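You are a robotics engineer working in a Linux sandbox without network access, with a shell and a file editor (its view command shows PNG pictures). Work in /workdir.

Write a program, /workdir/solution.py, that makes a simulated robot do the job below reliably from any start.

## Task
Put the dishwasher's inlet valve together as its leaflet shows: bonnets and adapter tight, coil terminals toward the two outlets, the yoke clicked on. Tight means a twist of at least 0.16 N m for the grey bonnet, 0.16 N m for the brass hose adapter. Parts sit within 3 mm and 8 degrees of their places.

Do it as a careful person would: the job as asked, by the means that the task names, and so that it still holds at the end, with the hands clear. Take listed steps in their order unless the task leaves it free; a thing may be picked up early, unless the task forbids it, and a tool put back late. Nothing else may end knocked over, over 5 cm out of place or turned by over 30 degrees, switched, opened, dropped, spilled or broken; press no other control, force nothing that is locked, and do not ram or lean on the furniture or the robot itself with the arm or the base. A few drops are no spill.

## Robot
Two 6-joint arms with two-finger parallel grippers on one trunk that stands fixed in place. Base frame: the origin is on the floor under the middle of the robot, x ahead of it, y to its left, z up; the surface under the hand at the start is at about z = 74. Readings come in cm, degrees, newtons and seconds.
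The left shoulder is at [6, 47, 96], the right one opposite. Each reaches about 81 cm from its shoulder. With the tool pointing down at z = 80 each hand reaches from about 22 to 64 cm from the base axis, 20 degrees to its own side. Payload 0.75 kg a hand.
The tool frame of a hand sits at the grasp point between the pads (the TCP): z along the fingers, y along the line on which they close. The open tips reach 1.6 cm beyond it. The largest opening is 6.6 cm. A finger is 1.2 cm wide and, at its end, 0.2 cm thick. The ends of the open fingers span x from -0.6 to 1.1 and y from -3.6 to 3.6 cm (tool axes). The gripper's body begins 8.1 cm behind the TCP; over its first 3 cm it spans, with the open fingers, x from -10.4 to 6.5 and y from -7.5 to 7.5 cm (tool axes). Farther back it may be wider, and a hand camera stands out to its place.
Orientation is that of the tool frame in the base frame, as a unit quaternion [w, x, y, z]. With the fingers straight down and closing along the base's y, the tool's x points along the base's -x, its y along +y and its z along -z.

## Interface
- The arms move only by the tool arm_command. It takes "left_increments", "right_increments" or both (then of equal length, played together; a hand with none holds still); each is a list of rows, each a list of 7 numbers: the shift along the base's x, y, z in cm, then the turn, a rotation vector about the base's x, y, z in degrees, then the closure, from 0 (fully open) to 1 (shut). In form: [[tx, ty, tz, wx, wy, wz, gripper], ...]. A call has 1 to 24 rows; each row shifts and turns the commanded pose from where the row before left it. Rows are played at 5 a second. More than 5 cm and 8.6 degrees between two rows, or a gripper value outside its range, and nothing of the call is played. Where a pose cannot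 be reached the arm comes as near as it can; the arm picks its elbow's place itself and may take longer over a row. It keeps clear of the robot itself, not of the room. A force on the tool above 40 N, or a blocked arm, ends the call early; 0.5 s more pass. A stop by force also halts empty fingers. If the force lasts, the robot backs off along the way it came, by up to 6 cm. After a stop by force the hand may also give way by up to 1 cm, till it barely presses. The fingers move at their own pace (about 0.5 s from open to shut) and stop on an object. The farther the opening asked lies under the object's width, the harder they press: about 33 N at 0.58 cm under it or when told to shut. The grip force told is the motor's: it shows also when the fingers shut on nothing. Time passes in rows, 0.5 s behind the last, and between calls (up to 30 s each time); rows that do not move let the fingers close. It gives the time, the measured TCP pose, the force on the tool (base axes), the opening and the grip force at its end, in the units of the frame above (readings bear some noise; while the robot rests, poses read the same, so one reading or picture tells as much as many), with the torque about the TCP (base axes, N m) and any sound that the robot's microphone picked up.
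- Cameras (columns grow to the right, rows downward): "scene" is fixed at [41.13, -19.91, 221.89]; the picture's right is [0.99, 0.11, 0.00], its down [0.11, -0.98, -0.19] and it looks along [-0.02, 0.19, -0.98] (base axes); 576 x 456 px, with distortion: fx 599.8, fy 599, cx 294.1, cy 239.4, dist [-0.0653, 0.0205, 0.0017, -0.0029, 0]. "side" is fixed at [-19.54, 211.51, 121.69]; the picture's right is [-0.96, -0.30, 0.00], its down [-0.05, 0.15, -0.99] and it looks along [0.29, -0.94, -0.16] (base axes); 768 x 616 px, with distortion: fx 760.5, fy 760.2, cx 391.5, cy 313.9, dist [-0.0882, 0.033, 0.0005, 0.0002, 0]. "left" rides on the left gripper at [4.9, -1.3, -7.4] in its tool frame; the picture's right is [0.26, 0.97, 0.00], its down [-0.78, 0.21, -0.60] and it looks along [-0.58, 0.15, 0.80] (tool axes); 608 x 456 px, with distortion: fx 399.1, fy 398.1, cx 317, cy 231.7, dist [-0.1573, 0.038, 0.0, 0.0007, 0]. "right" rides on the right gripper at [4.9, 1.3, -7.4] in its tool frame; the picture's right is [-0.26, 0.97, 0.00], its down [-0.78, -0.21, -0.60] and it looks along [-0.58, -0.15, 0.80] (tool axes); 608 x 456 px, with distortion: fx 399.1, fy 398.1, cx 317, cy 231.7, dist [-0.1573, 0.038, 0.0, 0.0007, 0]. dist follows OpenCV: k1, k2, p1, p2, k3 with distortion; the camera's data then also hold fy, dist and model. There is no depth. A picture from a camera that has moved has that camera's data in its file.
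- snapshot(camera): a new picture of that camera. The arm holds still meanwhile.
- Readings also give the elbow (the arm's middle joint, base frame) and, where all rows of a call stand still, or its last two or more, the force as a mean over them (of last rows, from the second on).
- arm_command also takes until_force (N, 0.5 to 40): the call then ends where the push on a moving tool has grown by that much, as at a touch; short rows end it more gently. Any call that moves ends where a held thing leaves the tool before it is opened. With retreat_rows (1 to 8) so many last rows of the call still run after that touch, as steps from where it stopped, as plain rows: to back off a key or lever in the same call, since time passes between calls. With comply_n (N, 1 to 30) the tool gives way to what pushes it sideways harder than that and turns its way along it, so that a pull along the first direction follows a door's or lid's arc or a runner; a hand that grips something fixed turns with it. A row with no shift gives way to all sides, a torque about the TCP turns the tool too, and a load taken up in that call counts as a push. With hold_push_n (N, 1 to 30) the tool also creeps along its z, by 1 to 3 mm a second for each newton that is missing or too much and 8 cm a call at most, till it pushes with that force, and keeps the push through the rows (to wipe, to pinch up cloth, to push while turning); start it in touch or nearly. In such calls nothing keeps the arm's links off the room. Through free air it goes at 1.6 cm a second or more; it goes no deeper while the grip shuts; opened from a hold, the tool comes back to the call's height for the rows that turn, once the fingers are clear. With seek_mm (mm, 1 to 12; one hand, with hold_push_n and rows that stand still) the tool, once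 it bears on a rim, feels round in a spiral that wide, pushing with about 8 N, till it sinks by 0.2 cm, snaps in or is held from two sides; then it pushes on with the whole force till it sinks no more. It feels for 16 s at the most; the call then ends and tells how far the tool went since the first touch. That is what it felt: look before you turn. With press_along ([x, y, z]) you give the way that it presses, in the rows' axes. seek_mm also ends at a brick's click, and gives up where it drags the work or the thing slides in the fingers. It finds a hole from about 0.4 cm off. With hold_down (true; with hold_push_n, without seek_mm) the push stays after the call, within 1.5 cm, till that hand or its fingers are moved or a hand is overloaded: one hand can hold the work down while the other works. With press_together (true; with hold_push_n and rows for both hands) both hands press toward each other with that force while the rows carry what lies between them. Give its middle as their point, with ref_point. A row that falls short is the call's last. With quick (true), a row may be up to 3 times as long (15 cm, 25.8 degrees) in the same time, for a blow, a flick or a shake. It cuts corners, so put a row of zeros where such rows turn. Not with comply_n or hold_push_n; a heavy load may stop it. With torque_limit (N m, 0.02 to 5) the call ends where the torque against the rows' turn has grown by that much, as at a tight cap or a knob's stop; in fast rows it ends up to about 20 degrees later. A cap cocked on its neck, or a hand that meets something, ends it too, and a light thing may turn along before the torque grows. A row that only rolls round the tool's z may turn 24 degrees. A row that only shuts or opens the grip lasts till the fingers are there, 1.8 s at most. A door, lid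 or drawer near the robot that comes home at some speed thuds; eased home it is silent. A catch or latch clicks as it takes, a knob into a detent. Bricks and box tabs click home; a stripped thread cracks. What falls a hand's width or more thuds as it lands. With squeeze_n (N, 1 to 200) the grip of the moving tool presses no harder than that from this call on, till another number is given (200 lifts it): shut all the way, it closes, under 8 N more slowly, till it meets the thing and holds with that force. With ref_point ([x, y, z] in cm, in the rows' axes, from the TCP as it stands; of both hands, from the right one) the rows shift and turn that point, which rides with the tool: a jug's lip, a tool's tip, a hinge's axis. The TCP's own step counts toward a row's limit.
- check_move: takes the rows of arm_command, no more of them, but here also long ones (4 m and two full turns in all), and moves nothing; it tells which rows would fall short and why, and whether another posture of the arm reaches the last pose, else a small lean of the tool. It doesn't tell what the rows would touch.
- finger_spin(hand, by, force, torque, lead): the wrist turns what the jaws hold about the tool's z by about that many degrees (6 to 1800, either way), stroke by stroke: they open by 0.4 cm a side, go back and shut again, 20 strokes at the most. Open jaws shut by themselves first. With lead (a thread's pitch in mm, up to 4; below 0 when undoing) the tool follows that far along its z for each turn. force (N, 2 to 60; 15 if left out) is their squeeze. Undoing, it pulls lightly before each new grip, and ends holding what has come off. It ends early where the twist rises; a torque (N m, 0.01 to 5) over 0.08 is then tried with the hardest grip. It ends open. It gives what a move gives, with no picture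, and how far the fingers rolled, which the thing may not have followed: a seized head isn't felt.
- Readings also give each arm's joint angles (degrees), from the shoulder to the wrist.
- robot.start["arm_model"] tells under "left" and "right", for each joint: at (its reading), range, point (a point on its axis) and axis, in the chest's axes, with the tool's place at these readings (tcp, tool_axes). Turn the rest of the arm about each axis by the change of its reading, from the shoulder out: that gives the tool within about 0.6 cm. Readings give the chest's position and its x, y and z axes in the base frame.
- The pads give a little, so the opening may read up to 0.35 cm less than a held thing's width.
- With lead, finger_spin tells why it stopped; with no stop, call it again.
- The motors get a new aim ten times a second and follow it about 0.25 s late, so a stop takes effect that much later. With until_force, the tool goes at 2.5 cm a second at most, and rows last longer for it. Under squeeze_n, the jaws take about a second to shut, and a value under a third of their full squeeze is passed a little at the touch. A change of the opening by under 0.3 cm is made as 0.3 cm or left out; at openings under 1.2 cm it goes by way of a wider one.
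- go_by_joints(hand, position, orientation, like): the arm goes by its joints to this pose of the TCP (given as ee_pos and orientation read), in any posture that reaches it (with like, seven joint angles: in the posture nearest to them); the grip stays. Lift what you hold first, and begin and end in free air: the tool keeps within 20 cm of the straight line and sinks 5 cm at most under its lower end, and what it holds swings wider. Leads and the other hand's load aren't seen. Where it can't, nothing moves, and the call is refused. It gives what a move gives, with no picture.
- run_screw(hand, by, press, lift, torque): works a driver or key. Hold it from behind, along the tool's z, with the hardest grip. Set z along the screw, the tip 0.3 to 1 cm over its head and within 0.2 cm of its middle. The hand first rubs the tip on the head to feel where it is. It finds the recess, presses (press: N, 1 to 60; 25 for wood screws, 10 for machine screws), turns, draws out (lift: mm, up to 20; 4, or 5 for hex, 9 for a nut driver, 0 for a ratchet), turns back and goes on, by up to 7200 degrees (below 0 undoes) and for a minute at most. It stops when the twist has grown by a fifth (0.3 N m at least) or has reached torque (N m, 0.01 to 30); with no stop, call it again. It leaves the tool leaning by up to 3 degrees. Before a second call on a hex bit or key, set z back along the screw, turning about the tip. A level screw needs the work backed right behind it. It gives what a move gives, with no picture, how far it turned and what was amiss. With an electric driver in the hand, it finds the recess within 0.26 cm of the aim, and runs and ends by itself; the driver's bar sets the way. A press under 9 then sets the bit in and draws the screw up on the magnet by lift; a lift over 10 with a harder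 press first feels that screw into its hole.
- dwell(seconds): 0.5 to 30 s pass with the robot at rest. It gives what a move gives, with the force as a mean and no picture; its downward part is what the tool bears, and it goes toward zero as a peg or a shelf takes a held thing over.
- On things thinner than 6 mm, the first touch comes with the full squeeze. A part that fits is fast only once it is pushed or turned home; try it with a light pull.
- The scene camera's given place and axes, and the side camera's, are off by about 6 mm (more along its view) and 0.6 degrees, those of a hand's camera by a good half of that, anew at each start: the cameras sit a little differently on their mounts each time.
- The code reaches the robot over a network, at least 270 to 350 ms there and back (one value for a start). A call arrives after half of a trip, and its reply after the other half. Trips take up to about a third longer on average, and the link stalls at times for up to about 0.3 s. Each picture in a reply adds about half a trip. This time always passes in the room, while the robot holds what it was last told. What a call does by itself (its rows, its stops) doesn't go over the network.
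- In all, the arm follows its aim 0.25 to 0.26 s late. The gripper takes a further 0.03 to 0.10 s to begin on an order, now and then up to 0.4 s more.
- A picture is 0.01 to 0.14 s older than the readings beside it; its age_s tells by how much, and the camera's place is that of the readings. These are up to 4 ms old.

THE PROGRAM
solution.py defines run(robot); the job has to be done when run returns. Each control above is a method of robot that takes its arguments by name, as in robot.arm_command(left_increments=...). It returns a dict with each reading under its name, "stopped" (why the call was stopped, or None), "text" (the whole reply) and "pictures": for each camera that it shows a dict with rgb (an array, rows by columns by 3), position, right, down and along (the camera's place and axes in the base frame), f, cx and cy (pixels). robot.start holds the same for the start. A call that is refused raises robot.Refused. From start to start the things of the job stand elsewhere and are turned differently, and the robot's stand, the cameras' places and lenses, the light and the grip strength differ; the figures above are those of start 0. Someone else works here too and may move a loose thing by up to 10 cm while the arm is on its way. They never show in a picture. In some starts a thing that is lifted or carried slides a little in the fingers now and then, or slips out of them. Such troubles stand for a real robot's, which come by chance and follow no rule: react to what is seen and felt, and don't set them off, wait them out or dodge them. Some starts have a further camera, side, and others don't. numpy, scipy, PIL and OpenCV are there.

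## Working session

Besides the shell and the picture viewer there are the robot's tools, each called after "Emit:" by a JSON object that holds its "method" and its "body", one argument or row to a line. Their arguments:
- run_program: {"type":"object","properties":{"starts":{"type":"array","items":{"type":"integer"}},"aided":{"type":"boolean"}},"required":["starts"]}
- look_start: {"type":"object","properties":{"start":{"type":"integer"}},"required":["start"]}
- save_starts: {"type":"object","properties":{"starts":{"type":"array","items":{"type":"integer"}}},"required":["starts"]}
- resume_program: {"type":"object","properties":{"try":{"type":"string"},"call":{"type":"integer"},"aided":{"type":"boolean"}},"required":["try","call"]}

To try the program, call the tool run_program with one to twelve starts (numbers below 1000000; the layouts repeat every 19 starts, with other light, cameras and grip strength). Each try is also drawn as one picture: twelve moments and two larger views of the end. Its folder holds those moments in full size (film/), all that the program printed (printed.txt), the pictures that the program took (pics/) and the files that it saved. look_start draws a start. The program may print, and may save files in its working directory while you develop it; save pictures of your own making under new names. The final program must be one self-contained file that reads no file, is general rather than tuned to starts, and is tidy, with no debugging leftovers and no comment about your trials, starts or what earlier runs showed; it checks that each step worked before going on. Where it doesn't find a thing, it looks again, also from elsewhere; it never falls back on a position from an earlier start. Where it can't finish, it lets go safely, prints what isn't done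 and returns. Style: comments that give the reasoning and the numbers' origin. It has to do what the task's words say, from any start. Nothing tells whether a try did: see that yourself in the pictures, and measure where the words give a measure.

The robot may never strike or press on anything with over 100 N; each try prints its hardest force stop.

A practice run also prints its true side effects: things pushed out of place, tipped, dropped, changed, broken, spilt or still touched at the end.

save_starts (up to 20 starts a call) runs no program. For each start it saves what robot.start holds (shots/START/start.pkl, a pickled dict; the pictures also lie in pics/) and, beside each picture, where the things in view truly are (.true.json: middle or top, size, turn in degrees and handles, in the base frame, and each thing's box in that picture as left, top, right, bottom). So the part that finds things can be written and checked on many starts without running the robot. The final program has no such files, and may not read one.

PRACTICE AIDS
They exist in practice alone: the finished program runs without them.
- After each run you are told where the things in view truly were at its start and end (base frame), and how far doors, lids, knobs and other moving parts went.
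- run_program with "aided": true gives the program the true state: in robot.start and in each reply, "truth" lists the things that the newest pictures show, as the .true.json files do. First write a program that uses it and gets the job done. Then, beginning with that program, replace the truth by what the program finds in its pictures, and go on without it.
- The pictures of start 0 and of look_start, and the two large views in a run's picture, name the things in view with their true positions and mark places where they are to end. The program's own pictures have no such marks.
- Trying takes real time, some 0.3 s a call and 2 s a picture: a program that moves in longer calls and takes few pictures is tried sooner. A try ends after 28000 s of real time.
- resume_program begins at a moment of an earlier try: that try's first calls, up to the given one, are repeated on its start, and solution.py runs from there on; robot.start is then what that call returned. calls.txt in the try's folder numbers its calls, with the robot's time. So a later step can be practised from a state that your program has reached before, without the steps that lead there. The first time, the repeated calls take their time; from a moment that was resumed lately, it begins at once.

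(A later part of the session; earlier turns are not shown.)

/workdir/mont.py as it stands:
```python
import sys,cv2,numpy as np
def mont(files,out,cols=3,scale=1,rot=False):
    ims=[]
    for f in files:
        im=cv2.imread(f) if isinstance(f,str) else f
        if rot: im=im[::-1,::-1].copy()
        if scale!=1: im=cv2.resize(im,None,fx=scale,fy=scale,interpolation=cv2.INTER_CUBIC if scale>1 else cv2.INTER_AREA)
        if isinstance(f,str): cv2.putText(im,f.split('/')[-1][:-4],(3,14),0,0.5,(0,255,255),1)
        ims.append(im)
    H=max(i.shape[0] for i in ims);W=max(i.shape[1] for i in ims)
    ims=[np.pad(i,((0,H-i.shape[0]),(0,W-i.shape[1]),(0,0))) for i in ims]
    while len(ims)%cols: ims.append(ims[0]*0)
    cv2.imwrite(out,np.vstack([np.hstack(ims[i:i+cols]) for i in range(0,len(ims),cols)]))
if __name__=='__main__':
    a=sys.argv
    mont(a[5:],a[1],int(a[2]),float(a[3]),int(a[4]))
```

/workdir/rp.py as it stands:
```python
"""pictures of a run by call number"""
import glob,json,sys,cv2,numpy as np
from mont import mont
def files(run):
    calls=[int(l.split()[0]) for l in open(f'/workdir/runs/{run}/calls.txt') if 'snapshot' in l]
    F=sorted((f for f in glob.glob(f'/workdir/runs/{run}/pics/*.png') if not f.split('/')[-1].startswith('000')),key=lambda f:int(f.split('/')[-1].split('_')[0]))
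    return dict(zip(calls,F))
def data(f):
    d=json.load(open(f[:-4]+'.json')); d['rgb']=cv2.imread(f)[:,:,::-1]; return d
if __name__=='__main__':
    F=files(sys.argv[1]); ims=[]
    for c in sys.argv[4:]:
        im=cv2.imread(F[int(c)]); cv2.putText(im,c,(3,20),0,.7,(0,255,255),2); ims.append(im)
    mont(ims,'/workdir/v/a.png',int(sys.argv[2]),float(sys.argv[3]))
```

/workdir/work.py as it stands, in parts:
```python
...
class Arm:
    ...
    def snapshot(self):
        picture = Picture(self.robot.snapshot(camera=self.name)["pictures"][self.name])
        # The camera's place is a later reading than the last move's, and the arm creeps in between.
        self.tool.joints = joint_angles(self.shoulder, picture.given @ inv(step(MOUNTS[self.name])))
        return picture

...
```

View /workdir/v/a.png

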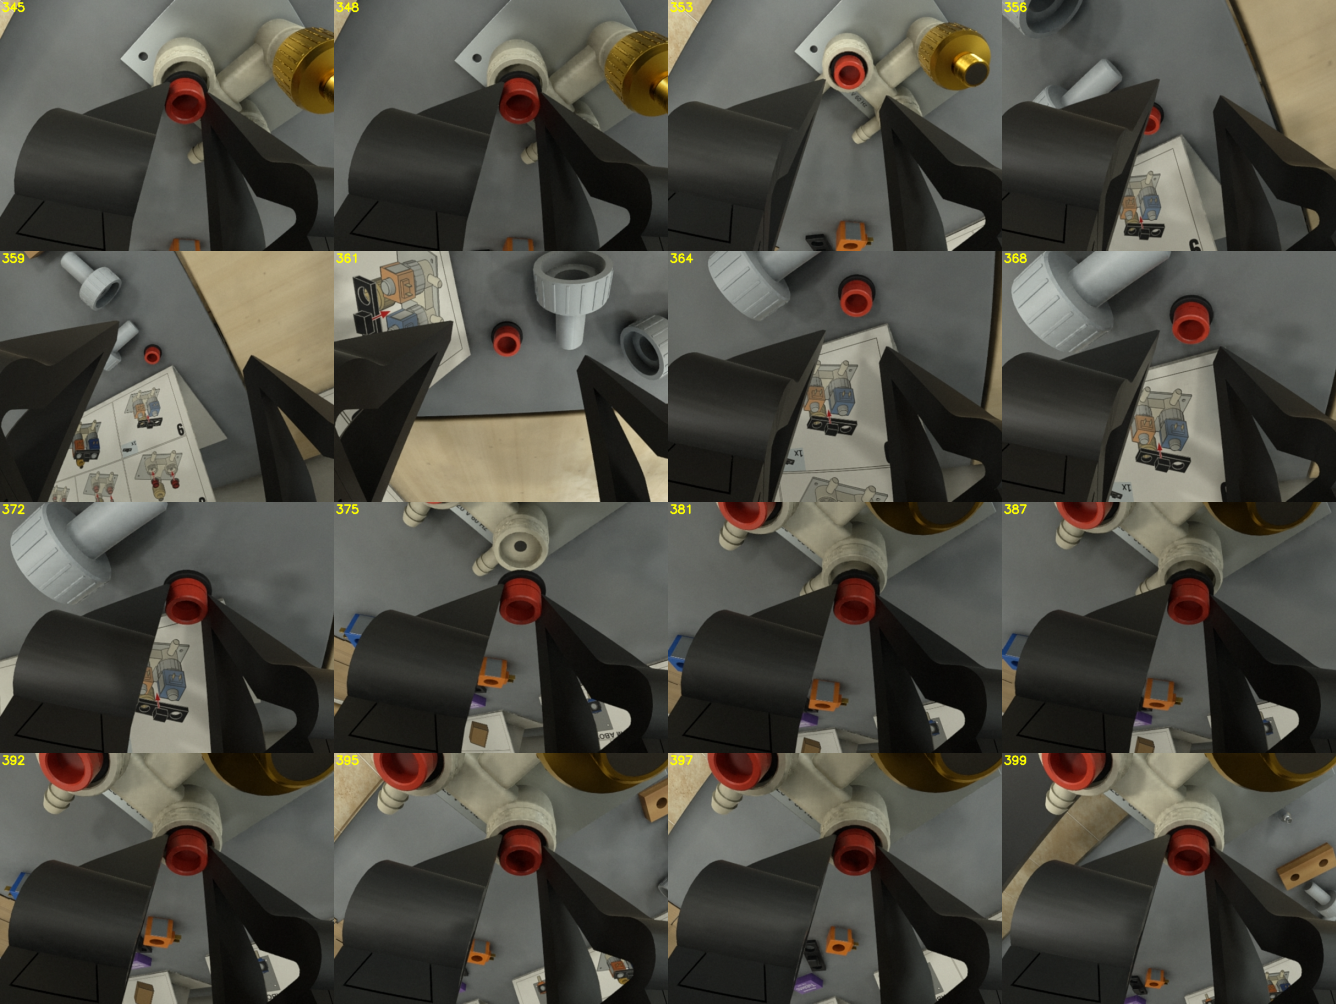

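```bash
cd /workdir && cat src/e_parts.py
```

```text
# ----------------------------------------------------------------------------
# The parts, as measured in calibrated hand-camera pictures. A part's frame has
# its origin under its middle and z up as it stands in the valve. The body's
# origin lies between the two seats, with the outlets toward -y.
# ----------------------------------------------------------------------------
INLET, SEATS = (0.0, 5.4), ((-3.0, 0.0), (3.0, 0.0))
LEAFLET_WIDTH = 42.0
PLATE_TOP, SEAT_FLOOR, SEAT_RIM, INLET_RIM = 0.3, 2.83, 3.4, 5.0


def body_shape():
    s = Shape()
    s.block((-6.2, -2.6, 0), (6.2, 7.4, PLATE_TOP))
    s.frame((-6.2, -2.6), (6.2, 7.4), PLATE_TOP)
    s.block((-3, -1.07, 0), (3, 1.07, 1.86))
    s.block((-0.97, 0, 0), (0.97, 5.4, 1.87))
    for side, seat in zip((-1, 1), SEATS):
        for y in (-1.4, 6.0):
            s.ring(0.275, PLATE_TOP, shift(5.2 * side, y))
        s.line((-3, 1.07 * side, 1.86), (3, 1.07 * side, 1.86), weight=0.5)
        s.line((0.97 * side, 1.07, 1.87), (0.97 * side, 5.4, 1.87), weight=0.5)
        at = shift(*seat)
        s.lathe([(1.79, PLATE_TOP, 1), (1.79, 2.2, 0), (1.6, SEAT_FLOOR, 0)], at=at)
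        s.tube(1.28, 1.6, SEAT_FLOOR - 0.1, SEAT_RIM, at)
        s.wall(1.72, 2.5, 1.72, 3.3, at)
        s.ring(1.6, SEAT_RIM, at)
        s.ring(1.28, SEAT_RIM, at)
        s.ring(0.385, SEAT_FLOOR, at, weight=2)
        s.lathe([(0.6, 1.8, 0), (0.6, 3.4, 0), (0.55, 4.4, 0), (0.5, 4.71, 1)], at=at @ shift(z=1.23) @ turn(90 * X))
    at = shift(*INLET)
    s.lathe([(1.44, PLATE_TOP, 1), (1.44, 2.5, 0)], at=at)
    s.tube(1.01, 1.26, 2.4, INLET_RIM, at)
    s.wall(1.33, 3.8, 1.33, 4.9, at)
    s.ring(1.26, INLET_RIM, at)
    s.ring(1.01, INLET_RIM, at)
    return s.done()


def restrictor_shape():
    s = Shape(0.15)
    s.lathe([(0.95, 0.08, 1), (0.95, 1.21, 1)])
    s.ring(0.235, 1.31, weight=2)
    return s.done()


def strainer_shape():
    s = Shape(0.15)
    s.lathe([(0.96, 0.08, 1), (0.96, 2.0, 1)])
    s.ring(0.735, 2.0)
    return s.done()


def adapter_shape():
    s = Shape(0.2)
    s.lathe([(1.72, 0.1, 1), (1.72, 2.13, 0.5)], bore=1.36)
    s.lathe([(1.55, 1.9, 0), (1.55, 2.15, 0), (1.55, 2.5, 1), (0.69, 2.9, 0), (0.69, 3.85, 0.5)])
    s.ring(0.55, 3.85)
    s.ring(1.36, 0.0)
    return s.done()


def diaphragm_shape():
    s = Shape(0.15)
    s.lathe([(1.2, 0.1, 0), (1.2, 0.15, 1), (1.2, 0.2, 0)])
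    s.tube(0, 1.1, 0, 0.3)
    s.tube(0, 0.94, 0, 0.6)
    s.lathe([(0.945, 0.4, 1), (0.945, 1.6, 1)], bore=0.66)
    s.ring(0.66, 1.6)
    return s.done()


def plunger_shape():
    s = Shape(0.15)
    # The polished wall mirrors the table and often fades into it; the spring on top always glints.
    for radius, z0, z1, wall, rims in ((0.595, 0.08, 3.15, 0.3, (0.3, 0.1)), (0.33, 3.2, 3.92, 1.5, (0, 2))):
        s.tube(0, radius, z0, z1)
        s.wall(radius, z0, radius, z1, weight=wall)
        for z, weight in zip((z0, z1), rims):
            s.ring(radius, z, weight=weight)
    return s.done()


def bonnet_shape():
    s = Shape(0.2)
    s.lathe([(2.115, 0.05, 1), (2.115, 1.95, 1)], bore=1.73)
    s.ring(1.73, 0.0)
    s.tube(0.7, 2.115, 1.3, 1.95)
    s.lathe([(0.945, 2.0, 0.3), (0.945, 5.9, 1)])
    return s.done()


def coil_shape():
    s = Shape(0.2)
    s.box((-1.82, -1.82, 0), (1.82, 1.82, 3), corner=0.16)
    s.box((-1.11, -2.34, 1.3), (1.11, -1.7, 2.6), 0.5, 0.16)
    for side in (-1, 1):
        s.ring(1.035, 1.5 + 1.5 * side)
        # The terminals count most: but for them, a coil looks the same from the front and the back.
        x = 0.58 * side
        s.block((x - 0.04, -3.3, 1.69), (x + 0.04, -2.3, 2.29))
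        s.line((x, -3.3, 1.69), (x, -3.3, 2.29), weight=5)
        for z in (1.69, 2.29):
            s.line((x, -2.5, z), (x, -3.3, z), weight=2.5)
        for y in (-1.1, 1.1):
            s.line((1.81 * side, y, 0.1), (1.81 * side, y, 2.9))
    return s.done()


def yoke_shape():
    s = Shape(0.2)
    s.box((-4.72, -1.5, 0), (4.72, 1.5, 0.78), corner=0.05)
    s.box((-1.09, -0.97, 0.78), (1.09, 0.97, 1.95), 0.5, 0.15, foot=False)
    for seat in SEATS:
        s.ring(1.02, 0.78, shift(*seat))
        s.ring(1.02, 0.0, shift(*seat))
    return s.done()


def block_shape():
    s = Shape(0.3)
    s.box((-4.03, -1.82, 0), (4.03, 1.82, 1.62), corner=0.1)
    for x in (-2.2, 2.2):
        s.ring(0.68, 1.62, shift(x))
    return s.done()


def leaflet_shape(width):
    """The leaflet on its stand, from the middle of its foot line; it leans back along x."""
    s = Shape()
    s.frustum((-0.5, 20, -width / 2, width / 2, 0), (13, 15, -width / 2, width / 2, 27))
    return s.done()


# Ranges of hue, saturation and brightness, wide enough for the cameras' colour casts and for shade.
GREY = ((-30, 330), (0, 0.33), (0.3, 9))
COLOURS = {"diaphragm": ((-12, 15), (0.45, 1), (0, 9)), "orange coil": ((16, 33), (0.55, 1), (0, 9)),
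           "plunger block": ((22, 39), (0.22, 0.68), (0.3, 9)), "adapter": ((33, 50), (0.62, 1), (0, 9)),
           "strainer": ((35, 58), (0.38, 1), (0, 9)), "restrictor": ((100, 150), (0.28, 1), (0, 9)),
           "blue coil": ((200, 235), (0.38, 1), (0, 9)), "yoke": ((-30, 330), (0, 0.45), (0, 0.62))}


class Kind:
    """A kind of part.

    grips: where the fingers may take it, as (point, closing axis or None for any radius, width); the first
    is the one for fitting it. pinches: the same as a last resort, to get it out of a corner.
    rests: how else than upright it can lie, as (rotation vector, moves to right it).
    turns: how many turns about z look alike. lean: the tilt from which it safely rocks back upright when let go
    (half of what tips it). squeeze: newtons, light for thin plastic and rubber. screws: the height and the width
    of the grip for screwing it, and the newtons to press it with. slant: how far from its axis the fingers may point
    as they fit it. least_support: the share of its outline that shows even in poor light.
    """

    def __init__(self, name, shape, grips=(), pinches=(), rests=(), turns=1, lean=0, squeeze=25, screws=None, slant=45,
                 least_support=0.38):
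        self.name, self.shape, self.grips, self.pinches = name, shape, grips, pinches
        self.colour, self.slant = COLOURS.get(name, GREY), 0 if screws else slant
        self.lean, self.squeeze, self.screws, self.least_support = lean, squeeze, screws, least_support
        self.round = turns > 2
        self.spins = np.array([turn(360 / turns * k * Z) for k in range(turns)])
        self.points = shape.creases[:, :3]
        self.middle = (self.points.min(0) + self.points.max(0)) / 2
        self.size = np.linalg.norm(self.points, axis=1).max()
        self.radius = np.linalg.norm(self.points - self.middle, axis=1).max()
        self.rests = [(self.standing(turn(vector)), moves) for vector, moves in [(0 * Z, 0), *rests]]

    def next_up(self, moves):
        """The part's own direction that should point up after the next of so many moves."""
        return next(rest[2, :3] for rest, left in self.rests if left == moves - 1)

    def standing(self, tilt):
        """The part at a tilt, with its middle over the origin and its lowest point at z = 0."""
        tilted = tilt @ pose(-self.middle)
        return shift(z=-min(apply(tilted, self.points)[:, 2].min(), tilted[2, 3])) @ tilted


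def round_kind(name, shape, grips, pinches, rests, **traits):
    return Kind(name, shape, [((0, 0, z), None, width) for z, width in grips], pinches,
                [(tilt * Y, 1 + (tilt == 180)) for tilt in rests], 24, **traits)


def by_wall(bore, radius, z):
    return (0, (bore + radius) / 2, z), Y, radius - bore


def by_ends(height, x=0.0, y=0.0):
    return (x, y, height / 2), Z, height


def coil_kind(name):
    # At the edge of the reach the hand must point away from the shoulder; it may then have to take two corners.
    pinches = [*(((0, 0, 2.0), toward(angle), 5.0) for angle in (45, 135)),
               by_ends(3.0, 1.3), by_ends(3.0, -1.3), by_ends(3.0, y=-1.3), ((0, -2.1, 1.95), X, 2.22),
               *(((0, y, z), X, 3.62) for y in (-1.2, 1.2) for z in (0.6, 2.4)),
               *(((x, 0, 1.5), Y, 3.62) for x in (-1.6, 1.6))]
    return Kind(name, coil_shape(), [((0, 0, 2.0), X, 3.62), by_ends(3.0, y=1.2)], pinches,
                [(-90 * X, 1), (180 * X, 2), (90 * Y, 2), (-90 * Y, 2)], lean=15)


BODY = Kind("valve body", body_shape(), [((*INLET, 4.0), toward(a), 2.66) for a in (90, 45, 135, 0)], squeeze=200)
RESTRICTOR = round_kind("restrictor", restrictor_shape(), [(1.1, 1.9), (0.65, 1.9)], [by_ends(1.3)], (90, 180),
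                        lean=20, squeeze=12, slant=30)
STRAINER = round_kind("strainer", strainer_shape(), [(1.55, 1.92), (1.0, 1.92)], [by_ends(2.0, 0.5)], (90, 180),
                      lean=15, squeeze=12)
ADAPTER = round_kind("adapter", adapter_shape(), [(1.4, 3.44)],
                     [((0, 0, 3.4), Y, 1.38), by_wall(1.36, 1.72, 0.4), ((0, 0, 0.6), Y, 3.44)], (90,),
                     lean=15, screws=(1.5, 3.44, 12))
DIAPHRAGM = round_kind("diaphragm", diaphragm_shape(), [(1.2, 1.89), (0.15, 2.4)], [by_ends(1.6, 0.5)], (100, 180),
                       lean=20, squeeze=12)
PLUNGER = round_kind("plunger", plunger_shape(), [(2.4, 1.19), (1.6, 1.19)],
                     [((0, 0, 0.6), Y, 1.19), ((0, 0, 3.0), Y, 1.19)], (90,), squeeze=15, least_support=0.27)
BONNET = round_kind("bonnet", bonnet_shape(), [(4.3, 1.91), (3.3, 1.91), (1.1, 4.26)],
                    [by_wall(1.73, 2.115, 0.4), ((0, 0, 5.4), Y, 1.91)], (107,), lean=20, screws=(2.65, 1.91, 15))
BLUE_COIL, ORANGE_COIL = coil_kind("blue coil"), coil_kind("orange coil")
YOKE = Kind("yoke", yoke_shape(),
            [((0, 0, 1.5), Y, 1.94), ((0, 0, 1.5), X, 2.18), ((0, 0, 0.39), Y, 3.0), by_ends(0.78, 3.0, 0.9)],
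            [((4.0, 0, 0.39), Y, 3.0), by_ends(0.78, 3.0, -0.9)],
            [(180 * X, 2), (90 * Y, 1), (90 * X, 1), (114 * X, 1)], 2, 15)
BLOCK = Kind("plunger block", block_shape(), turns=2)


class Seat:
    """A part's place in the valve. Heights are those of the part's underside over the table.

    gates: the heights just above each edge that it has to pass, where the hand takes aim. mouth: the last of
    these edges. free: where it is let go, or where its thread begins. home: where it ends.
    """

    def __init__(self, kind, at, gates, mouth, free, home):
        self.kind, self.at, self.gates, self.mouth, self.free, self.home = kind, at, gates, mouth, free, home
        self.part, self.turned, self.done = None, 0.0, False

    def take_in(self, part, body):
        """Declares a part that has just been let go to be in this seat."""
        self.part, self.turned = part, 0.0
        part.lodge(body, shift(*self.at, self.free if self.kind.screws else self.home))

    def holds(self, place):
        """Whether a part at a place in the body is in this seat, well within the 3 mm and 8 degrees allowed.

        What is still to be screwed or pressed home need only be past the mouth.
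        """
        top = self.mouth - 0.13 if self.kind.screws or self.kind is YOKE else self.home + 0.3
        askew = np.abs(wrap(heading(place[:3, 0]), 360 / len(self.kind.spins))) * (not self.kind.round)
        return (norm(place[:2, 3] - self.at) < 0.25 and place[2, 3] < top
                and angle_between(place[:3, 2], Z) < 6 and askew < 5)


def leaflet_steps():
    """The steps in the leaflet's order. Seen from the outlets, it has the blue coil on the left."""
    return [Seat(RESTRICTOR, INLET, [5.55], INLET_RIM, 4.55, 2.6),
            Seat(STRAINER, INLET, [5.55], INLET_RIM, 4.15, 3.9),
            Seat(ADAPTER, INLET, [6.45], INLET_RIM, 4.8, 4.0),
            *(Seat(DIAPHRAGM, at, [3.95], SEAT_RIM, 2.9, 2.8) for at in SEATS),
            *(Seat(PLUNGER, at, [4.95], 4.15, 3.65, 3.6) for at in SEATS),
            *(Seat(BONNET, at, [8.15, 5.8], 3.5, 3.2, 2.6) for at in SEATS),
            *(Seat(kind, at, [9.2], 8.6, 4.75, 4.6) for kind, at in zip((BLUE_COIL, ORANGE_COIL), SEATS)),
            Seat(YOKE, (0.0, 0.0), [9.2], 8.6, 7.7, 7.6)]
```

```bash
cd /workdir; for s in runs/043_start*; do echo $s; grep -h Setback $s/printed.txt | sort | uniq -c; done 2>/dev/null | cut -c1-110 | head -70
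```

```text
runs/043_start14
      1 [762] Setback: the bonnet didn't enter its seat.
      1 [852] Setback: the bonnet didn't enter its seat.
runs/043_start19
runs/043_start21
runs/043_start23
      1 [467] Setback: the diaphragm doesn't sit well.
runs/043_start24
runs/043_start25
      1 [535] Setback: the bonnet slipped out of the fingers.
runs/043_start26
runs/043_start27
runs/043_start28
runs/043_start29
      1 [608] Setback: the bonnet didn't enter its seat.
runs/043_start30
runs/043_start31
      1 [161] Setback: the strainer isn't where it should be.
      1 [559] Setback: the bonnet didn't enter its seat.
```

```bash
cd /workdir && cat > red.py <<'E'
"""python3 red.py RUN: the calls whose pictures have much red near the fingers"""
from rp import *
F=files(sys.argv[1]); out=[]
for c,f in F.items():
    im=cv2.imread(f); h=cv2.cvtColor(im,cv2.COLOR_BGR2HSV)[100:300,230:420]
    n=int((((h[...,0]<8)|(h[...,0]>174))&(h[...,1]>120)&(h[...,2]>40)).sum())
    if n>900: out.append(c)
print(len(out),*out)
E
for s in 44 45 48; do python3 red.py 045_start$s; done
```

```text
102 77 83 85 118 450 453 457 460 466 472 475 479 485 491 496 501 503 507 511 516 519 524 529 534 540 544 546 552 556 561 605 610 615 617 619 622 624 649 668 671 674 676 690 695 699 703 706 709 712 714 717 719 721 724 726 729 732 734 737 739 742 745 747 755 757 760 766 770 772 778 783 788 791 794 820 826 828 831 834 837 839 841 850 852 854 857 859 861 868 870 872 882 884 887 889 891 893 966 971 973 979 1107
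90 87 90 110 338 341 345 347 353 359 365 367 372 376 382 385 389 391 397 402 408 413 416 418 420 422 424 426 428 430 432 438 440 442 444 544 546 548 552 556 560 563 569 575 579 588 590 593 596 599 602 604 607 610 614 616 621 623 625 630 637 641 643 650 653 655 657 665 667 669 672 678 682 691 693 699 702 707 713 717 722 736 741 744 749 754 767 772 777 946 1122
42 69 75 77 100 157 160 271 276 280 282 285 288 293 296 301 305 307 311 313 321 324 327 329 332 335 339 341 345 348 353 356 358 371 377 379 381 408 411 598 600 602 605
```

```bash
cd /workdir && rm -f v/a.png && python3 rp.py 045_start44 6 0.36 450 453 457 460 466 472 475 479 485 491 496 501 503 507 511 516 519 524 529 534 540 544 546 552 556 561 605 610 615 617
```

```text
(no output)
```

View /workdir/v/a.png

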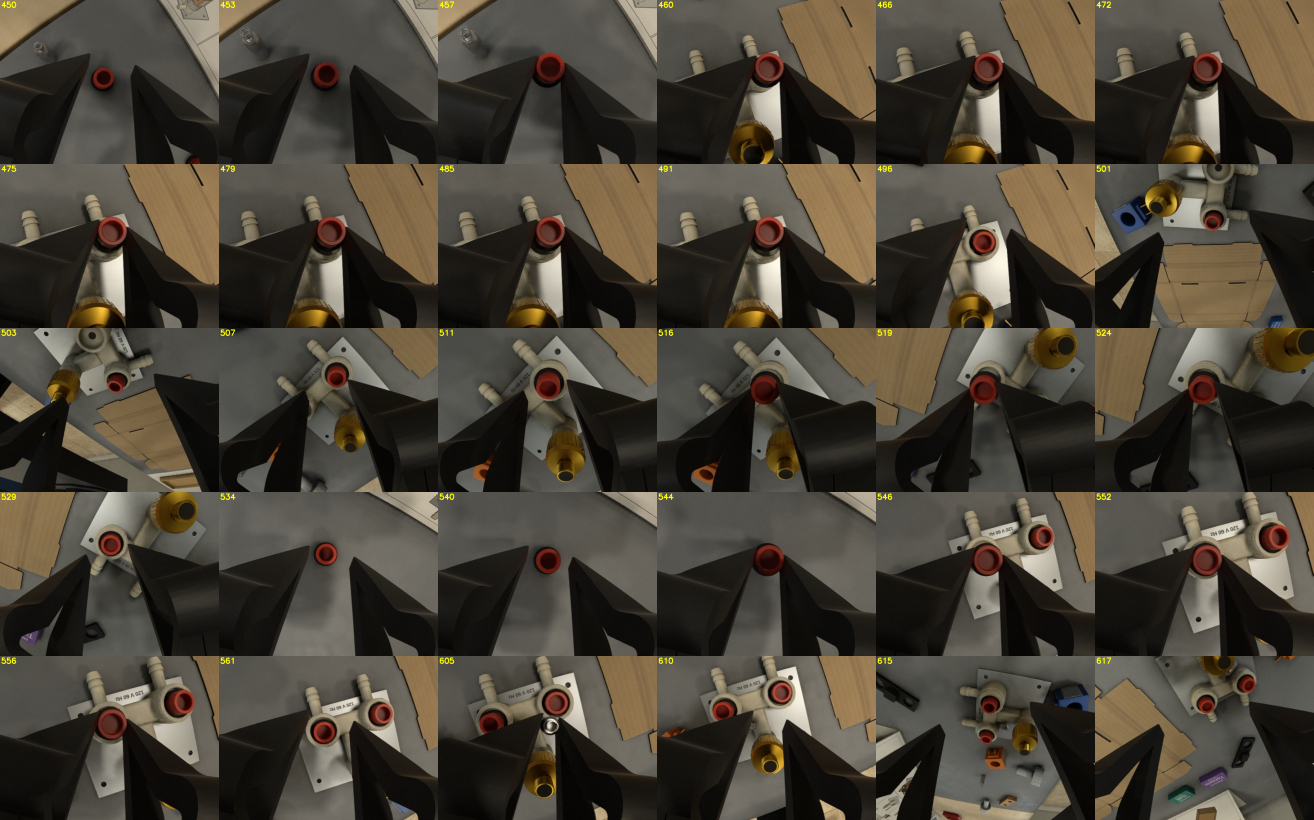

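```bash
cd /workdir && python3 - <<'E'
from rp import *
F=files('045_start44')
print([c for c in F if 562<=c<=900])
E
rm -f v/a.png && python3 rp.py 045_start44 6 0.36 $(python3 -c "
from rp import *
print(*[c for c in files('045_start44') if 562<=c<=676][:42])")
```

```text
[564, 569, 573, 576, 582, 588, 591, 597, 599, 605, 610, 615, 617, 619, 622, 624, 628, 634, 636, 644, 649, 654, 657, 660, 666, 668, 671, 674, 676, 680, 684, 688, 690, 695, 699, 703, 706, 709, 712, 714, 717, 719, 721, 724, 726, 729, 732, 734, 737, 739, 742, 745, 747, 749, 751, 753, 755, 757, 760, 766, 770, 772, 778, 783, 788, 791, 794, 799, 802, 806, 811, 815, 820, 826, 828, 831, 834, 837, 839, 841, 843, 845, 848, 850, 852, 854, 857, 859, 861, 865, 868, 870, 872, 875, 878, 880, 882, 884, 887, 889, 891, 893, 896, 900]
```

View /workdir/v/a.png

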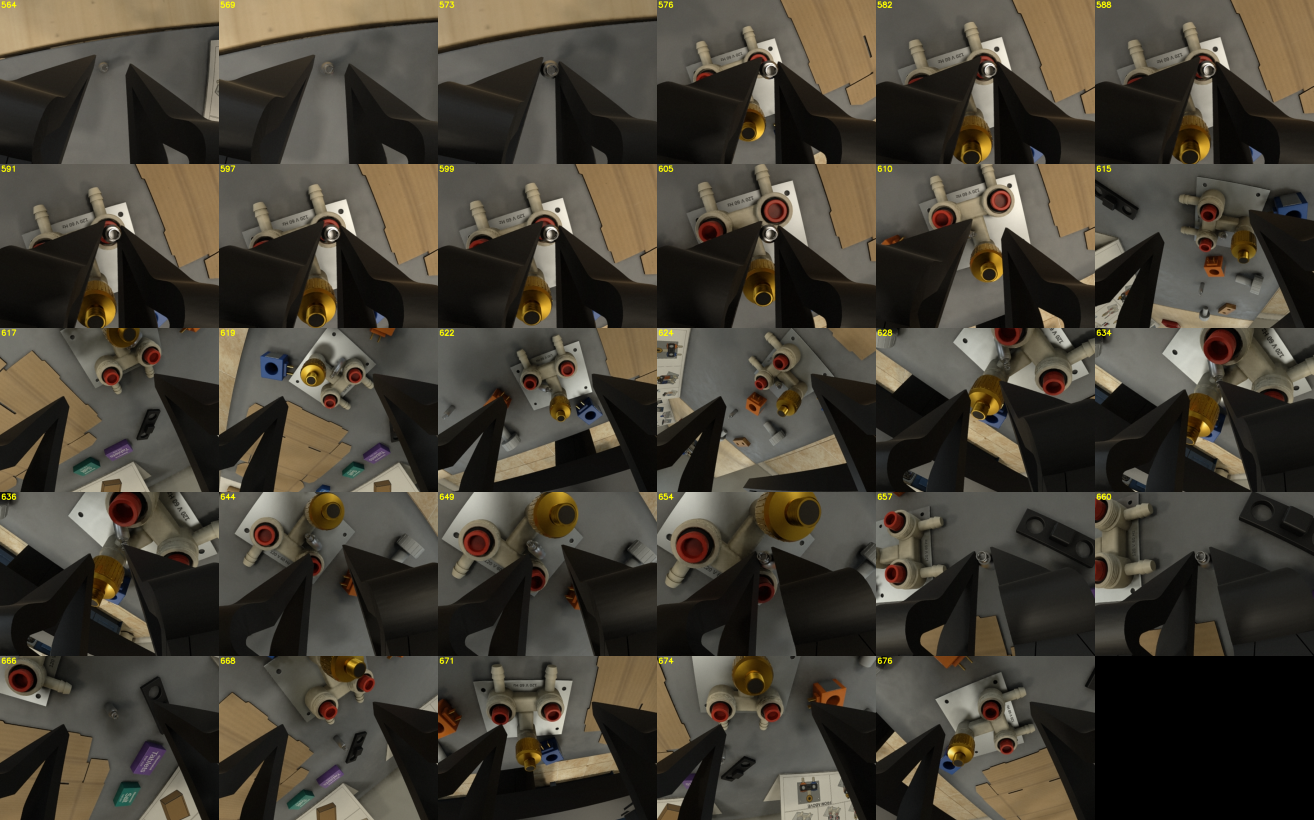

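```bash
cd /workdir && rm -f v/a.png && python3 rp.py 045_start45 6 0.36 338 341 345 347 353 359 365 367 372 376 382 385 389 391 397 402 408 413 416 418 420 422 424 426 428 430 432 438 440 442
```

```text
(no output)
```

View /workdir/v/a.png

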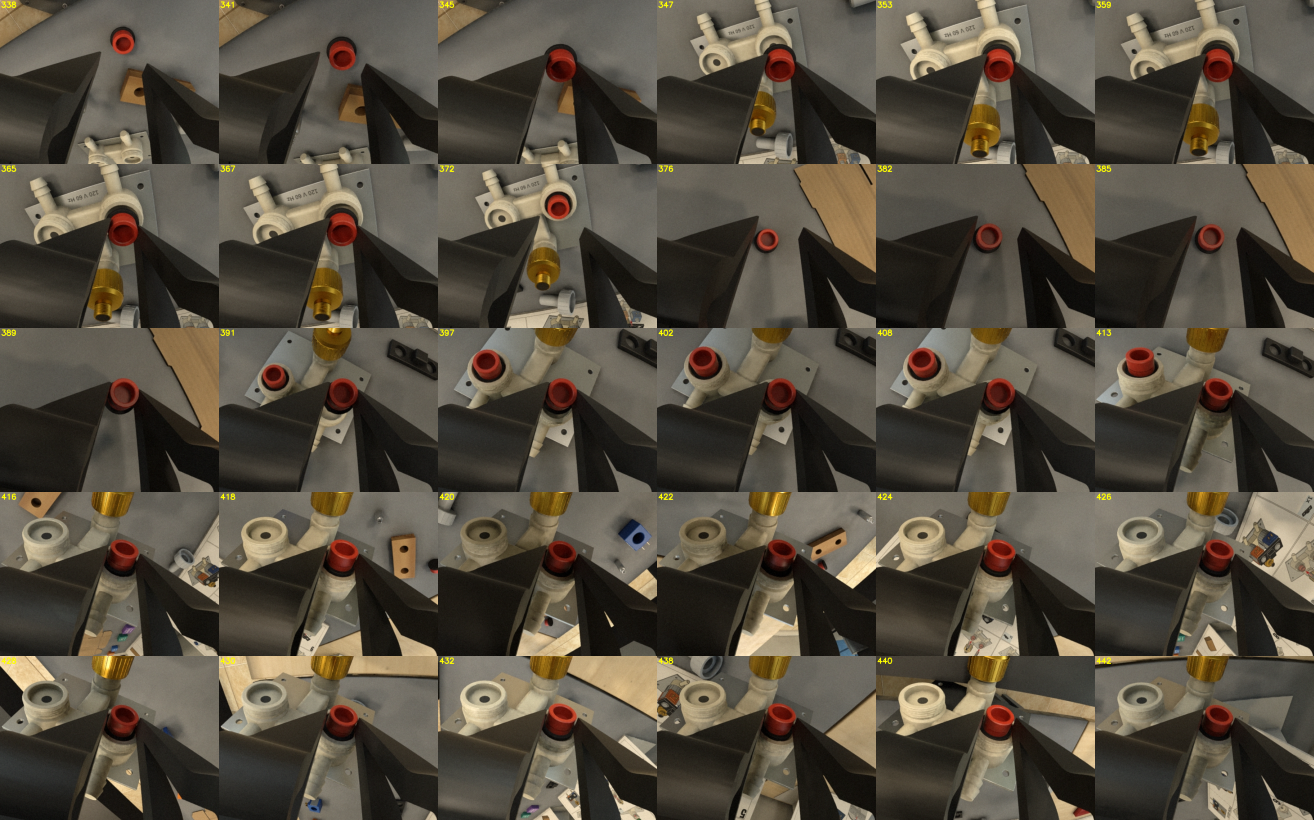

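```bash
cd /workdir && sed -n 397,416p runs/045_start45/calls.txt && cat > solution.py <<'E'
import numpy as np, pickle
def run(robot):
    def show(tag, r):
        s = robot.snapshot(camera="left")
        T = s.get("truth") or []
        print(tag, r["left_ee_pos"], r["left_orientation"], r["left_force"], r["left_gripper_width"], r["left_grip_force"])
        for x in T:
            if "body" in x["name"] or "diaph" in x["name"]:
                print("   ", x["name"], x["centre"], x["yaw"], x["tilt"])
    print(robot.start["text"][:600])
    show("start", robot.start)
    for k in range(6):
        r = robot.arm_command(left_increments=[[0, 0, 0.25, 0, 0, 0, 1]] * 2 + [[0, 0, 0, 0, 0, 0, 1]])
        show(k, r)
E
cat lab.py | head -80
```

```text
397 1202.3 s snapshot
398 1207.2 s arm_command
399 1210.8 s arm_command
400 1214.4 s arm_command
401 1219.2 s arm_command
402 1219.6 s snapshot
403 1224.5 s arm_command
404 1228.3 s arm_command
405 1232.9 s arm_command
406 1237.6 s arm_command
407 1241.3 s arm_command
408 1241.6 s snapshot
409 1246.1 s arm_command
410 1248.3 s arm_command
411 1254.6 s arm_command
412 1257.1 s arm_command
413 1257.4 s snapshot
414 1262.4 s arm_command
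415 1268.2 s arm_command
416 1268.5 s snapshot
"""dev harness: recording robot wrapper and tracing (truth is only logged)"""
import pickle,sys,time,traceback,builtins
from work import *
import work
np.set_printoptions(precision=2,suppress=True,linewidth=190)
from shapes_dev import place_of
G=dict(R=None,bench=None)
class Rec:
    def __init__(s,robot): s.r=robot; s.start=robot.start; s.truth=robot.start.get('truth'); s.Refused=robot.Refused; s.n=0; s.t=0; s.pics=0; G['R']=s
    def __getattr__(s,name):
        if name.startswith('_'): raise AttributeError(name)
        def f(**k):
            try: r=getattr(s.r,name)(**k)
            except s.Refused as e:
                log('   refused',name,str(e)[:200]); record(('refused',s.n,name,k,str(e))); raise
            s.n+=1; s.t=r.get('t',s.t)
            record(('reply',s.n,name,k,{**r,'pictures':{c:{a:b for a,b in p.items() if a!='rgb'} for c,p in r.get('pictures',{}).items()}}))
            if r.get('truth'): s.truth=r['truth']
            extra=[l for l in r['text'].split('\n') if l and not l.startswith(('left_','right_','chest','t:','stop')) and 'joints allow' not in l]
            if name=='snapshot': s.pics+=1
            elif r.get('stopped') or extra: log(f'   <{s.n}>',(r.get('stopped') or '')[:110],*extra)
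            return r
        return f
    def __getstate__(s): return dict(n=s.n,truth=s.truth,t=s.t,pics=s.pics)
    def __setstate__(s,d): s.__dict__.update(d)
def record(x):
    with open('rec.pkl','ab') as f: pickle.dump(x,f)
def log(*a,**k):
    with open('log.txt','a') as f: builtins.print(*a,file=f,**k)
KINDS={'inlet valve body':BODY,'green flow restrictor':RESTRICTOR,'yellow strainer':STRAINER,'brass hose adapter':ADAPTER,'red diaphragm':DIAPHRAGM,'steel plunger':PLUNGER,'grey bonnet':BONNET,'blue coil':BLUE_COIL,'orange coil':ORANGE_COIL,'black yoke':YOKE,'plunger block':BLOCK}
def kind_named(n): return next(k for k in vars(work).values() if isinstance(k,Kind) and k.name==n)
Kind.__reduce__=lambda k:(kind_named,(k.name,))
def truth(t):
    L=[x for x in G['R'].truth or [] if KINDS.get(x['name']) is t.kind]
    return min(L,key=lambda x:norm(x['centre']-t.middle)) if L else None
def err(t):
    x=truth(t)
    if not x: return ''
    e=(apply(t.pose,inv(place_of(x))[:3,:3]@(x['centre']-place_of(x)[:3,3]))-x['centre'])*10
    return f"err{e.round(1)} tilt {angle_between(t.pose[:3,2],Z):.0f}/{x['tilt']}"
def rel(t):
    x=truth(t); y=truth(G['bench'].body)
    return x and y and f"true {apply(inv(place_of(y)),x['centre'])} t{x['tilt']} y{wrap(x['yaw']-y['yaw']):.0f} body{y['centre'][:2]} {y['yaw']}"
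def N(): return f"[{G['R'].n}]"
def wrapm(cls,name,after=None,before=None):
    f=getattr(cls,name)
    def g(s,*a,**k):
        if before: before(s,*a,**k)
        r=f(s,*a,**k)
        if after: after(s,r,*a,**k)
        return r
    setattr(cls,name,g)
def trace():
    def m(s,r,shot,t,slack): s.lastm=getattr(s,'lastm',[])+[f's{r.support:.2f}v{r.in_view:.2f}']
    wrapm(Bench,'measure',m); wrapm(Bench,'__init__',lambda s,*a:G.update(bench=s))
    f=Bench.check
    def check(s,shot,t):
        p0=t.middle; s.lastm=[]; r=f(s,shot,t)
        log(f'  {N()} {t.kind.name}',r,*s.lastm,'d',((t.middle-p0)*10).round(1),err(t))
        if r is False or (len(s.lastm)>1 and r and norm(t.middle-p0)>.3): keep(shot,t,'miss' if r is False else 'jump')
        return r
    Bench.check=check
    wrapm(Arm,'aim',lambda s,r,T,tol:log(f'  {N()} aimed',(-s.miss(T)*10).round(1)))
    wrapm(Hands,'descend',lambda s,r,arm,goal,gate,*a,**k:log(f'  {N()} down {gate:.1f}',(-arm.miss(goal())*10).round(1),'F',arm.force,rel(arm.held) if arm.held else ''))
    wrapm(Arm,'bear_down',None,lambda s,d:log(f'  {N()} bear {d:.2f} F',s.force))
    wrapm(Hands,'grip',lambda s,r,arm,t,g,w,sq:log(f' {N()} gripped {t.kind.name} {arm.name} tilt {angle_between(arm.pose[:3,2],-Z):.0f} pitch {angle_between(g[:3,2],-Z):.0f} w {arm.width}/{w} at',arm.pose[:3,3],'q',arm.joints.round()),
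          lambda s,arm,t,g,w,sq:log(f' {N()} to grip {t.kind.name} {arm.name} at',t.middle,f'tilt {angle_between((t.pose@g)[:3,2],-Z):.0f} pitch {angle_between(g[:3,2],-Z):.0f}'))
    f2=Arm.play
    def play(s,rows,**k):
        q=s.joints[5]; r=f2(s,rows,**k)
        if 'hold_push_n' in k or 'until_force' in k: log(f'  {N()} roll {s.joints[5]-q:.0f} {"STOP" if r else ""} z {s.pose[2,3]:.2f} F',s.force,'T %.2f'%(s.torque@-s.pose[:3,2]),'w',s.width,[(x['centre'],x['yaw']) for x in s.robot.truth or [] if 'body' in x['name'] or norm(x['centre']-s.pose[:3,3])<2.8 and ('bonnet' in x['name'] or 'adapter' in x['name'] or 'yoke' in x['name'])])
        return r
    Arm.play=play
    wrapm(Hands,'set_down',lambda s,r,arm:log(f' {N()} set down',arm.pose[:3,3]),lambda s,arm:log(f' {N()} to set down'))
    wrapm(Hands,'insert',lambda s,r,arm,seat,spin:log(f' {N()} inserted',(inv(s.body.pose)@arm.held.pose)[:3,3],rel(arm.held)),lambda s,arm,seat,spin:log(f' {N()} to insert'))
    wrapm(Hands,'slide_body',lambda s,r,arm,h,g,w,pl:log(f' {N()} slid body',s.body.pose[:3,3],'wanted',pl[:3,3],'yaw off %.0f'%rotvec(s.body.pose@inv(pl))[2]))
    wrapm(Job,'finish',lambda s,r,seat:log(f'== {N()} t={G["R"].t:.0f} done {seat.kind.name}',seat.part.local[:3,3],rel(seat.part)))
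    wrapm(Job,'relocate',lambda s,r,t,seat:log(f' {N()} relocated {t.kind.name} lost={t.lost}',t.middle,err(t)),lambda s,t,seat:log(f' {N()} to relocate {t.kind.name}',t.middle))
    wrapm(Finder,'find',lambda s,r,t,shots,*a:(r or len(shots)>1) and log(f' {N()} find {t.kind.name}',r,t.middle,err(t)))
    wrapm(Finder,'calibrate',lambda s,r,b:log(f' {N()} calibrated',b.middle,err(b),*(a.tool.offsets.round(1) for a in s.bench.arms.values())))
```

Emit:
{"method": "resume_program", "body": {
  "try": "045_start46",
  "call": 389,
  "aided": true
}}

```text
start 46: the program ran to its end; ended at 1180 s after 13 calls; force stops 0; side effects: diaphragm0 is still touched; picture: runs/046_start46/film.png
truly, at the start (base frame, cm): inlet valve body middle [51.2, 8.7, 76.5], turned 4.0 degrees; red diaphragm middle [60.6, 31.8, 74.8], turned 97.0 degrees; steel plunger middle [33.9, 27.2, 76.0], turned -24.0 degrees; blue coil middle [35.7, -16.5, 75.5], turned -55.0 degrees; red diaphragm middle [48.8, 19.7, 74.8], turned -27.0 degrees; steel plunger middle [28.1, 14.6, 76.0], turned 43.0 degrees; orange coil middle [53.4, -10.5, 75.5], turned 126.0 degrees; green flow restrictor middle [38.6, 17.1, 74.6], turned -140.0 degrees; yellow strainer middle [38.7, -10.7, 75.0], turned 111.0 degrees; grey bonnet middle [58.6, 24.9, 75.7], turned 97.0 degrees; grey bonnet middle [50.8, 27.1, 75.7], turned -161.0 degrees; black yoke middle [54.6, -18.8, 75.0], turned -30.0 degrees; brass hose adapter middle [38.6, -5.5, 75.9], turned 14.0 degrees; brown starter box inner wall middle [41.1, -26.8, 74.1], turned to 0.0 degrees (shut 90.0, open 0.0); brown starter box wall top middle [41.1, -29.3, 74.1], turned to -0.0 degrees (shut 90.0, open 0.0); brown starter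 box front wall middle [41.1, -31.9, 74.1], turned to -0.0 degrees (shut 90.0, open 0.0)
truly, at the end (base frame, cm): inlet valve body middle [35.9, 8.0, 76.5], turned 3.0 degrees; red diaphragm middle [38.9, 6.9, 78.9], turned 57.0 degrees; steel plunger middle [33.9, 27.2, 76.0], turned -24.0 degrees; blue coil middle [35.7, -16.5, 75.5], turned -55.0 degrees; red diaphragm middle [33.0, 6.6, 77.6], turned -52.0 degrees; steel plunger middle [28.1, 14.6, 76.0], turned 43.0 degrees; orange coil middle [53.4, -10.5, 75.5], turned 126.0 degrees; green flow restrictor middle [35.8, 12.0, 77.2], turned -153.0 degrees; yellow strainer middle [35.8, 12.0, 78.9], turned 39.0 degrees; grey bonnet middle [58.6, 24.9, 75.7], turned 97.0 degrees; grey bonnet middle [50.8, 27.1, 75.7], turned -161.0 degrees; black yoke middle [54.6, -18.8, 75.0], turned -30.0 degrees; brass hose adapter middle [35.8, 12.1, 79.9], turned 170.0 degrees; plunger block middle [44.4, 27.1, 74.8], turned -93.0 degrees; brown starter box right back ear middle [29.7, -50.7, 74.1], turned to 0.0 degrees (shut 90.0, open 0.0); brown starter box right lid wing middle [30.7, -59.9, 74.1], turned to 0.0 degrees (shut 90.0, open 0.0)
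truly, parts that move: brown starter box inner wall turns from 90 (shut) to 0 (open) degrees: 0 at the start, 0 to 0 on the way, 0 at the end; brown starter box wall top turns from 90 (shut) to 0 (open) degrees: -0 at the start, -0 to -0 on the way, -0 at the end; brown starter box front wall turns from 90 (shut) to 0 (open) degrees: -0 at the start, -0 to -0 on the way, -0 at the end; brown starter box right back ear turns from 90 (shut) to 0 (open) degrees: 0 at the start, 0 to 0 on the way, 0 at the end; brown starter box right side turns from 90 (shut) to 0 (open) degrees: 0 at the start, 0 to 0 on the way, 0 at the end; brown starter box back wall turns from 90 (shut) to 0 (open) degrees: -0 at the start, -0 to -0 on the way, -0 at the end; brown starter box right front ear turns from 90 (shut) to 0 (open) degrees: -0 at the start, -0 to -0 on the way, -0 at the end; brown starter box left front ear turns from 90 (shut) to 0 (open) degrees: -0 at the start, -0 to -0 on the way, -0 at the end
t: 1167.0
left_ee_pos: [39.39, 5.79, 79.21]
left_orientation: [0.142, 0.47, 0.867, -0.08]
left_force: [-0.5, 0.1, 3.8]
left_wrist_torque: [0.01, -0.03, 0.03]
left_gripper_width: 1.84
left_grip_force: 9.6
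left_joint angles: [50.0, 37.1, 0.0, 90.3, 4.4, 34.2, -10.3]
left_elbow: [20.69, 29.52, 116.32]
right_ee_pos: [31.45, -51.25, 102.75]
right_orientation: [0.012, -0.037, 0.999, -0.036]
right_force: [0.8, 0.1, 0.1]
right_wrist_torque: [-0.01, 0.0, -0.04]
right_gripper_width: 3.02
right_grip_force: 0.1
right_joint angles: [-6.4, -20.1, 0.0, 116.9, -4.0, 81.3, -10.1]
right_elbow: [1.3, -46.47, 126
start [39.39, 5.79, 79.21] [0.142, 0.47, 0.867, -0.08] [-0.5, 0.1, 3.8] 1.84 9.6
    inlet valve body [36.4, 7.5, 76.5] 2.0 0
    red diaphragm [39.4, 6.2, 77.6] 57.0 0
    red diaphragm [33.5, 6.1, 77.6] -53.0 0
0 [39.34, 5.84, 79.21] [0.14, 0.471, 0.867, -0.079] [2.2, -2.3, 1.3] 1.84 9.2
    inlet valve body [36.4, 7.5, 76.5] 2.0 0
    red diaphragm [39.4, 6.3, 77.6] 57.0 0
    red diaphragm [33.4, 6.2, 77.6] -53.0 0
1 [39.17, 6.05, 79.21] [0.134, 0.472, 0.868, -0.077] [2.4, -2.4, -1.9] 1.84 9.4
    inlet valve body [36.2, 7.7, 76.5] 2.0 0
    red diaphragm [39.2, 6.5, 77.6] 57.0 0
    red diaphragm [33.3, 6.3, 77.6] -53.0 0
2 [39.02, 6.23, 79.21] [0.129, 0.473, 0.868, -0.075] [4.0, -4.6, -4.9] 1.84 9.8
    inlet valve body [36.1, 7.9, 76.5] 2.0 0
    red diaphragm [39.0, 6.7, 77.6] 57.0 1
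    red diaphragm [33.1, 6.5, 77.6] -53.0 0
3 [38.91, 6.36, 79.45] [0.125, 0.474, 0.868, -0.073] [0.6, -2.5, -4.9] 1.84 9.7
    inlet valve body [35.9, 8.0, 76.5] 3.0 0
    red diaphragm [38.9, 6.9, 77.9] 57.0 1
    red diaphragm [33.0, 6.6, 77.6] -52.0 0
4 [38.89, 6.34, 80.05] [0.125, 0.474, 0.868, -0.073] [0.7, -1.8, -4.9] 1.84 9.1
    inlet valve body [35.9, 8.0, 76.5] 3.0 0
    red diaphragm [38.9, 6.8, 78.5] 57.0 1
    red diaphragm [33.0, 6.6, 77.6] -52.0 0
5 [38.91, 6.39, 80.5] [0.125, 0.475, 0.868, -0.073] [2.4, -1.4, -4.1] 1.84 9.6
    inlet valve body [35.9, 8.0, 76.5] 3.0 0
    red diaphragm [38.9, 6.9, 78.9] 57.0 1
    red diaphragm [33.0, 6.6, 77.6] -52.0 0
```

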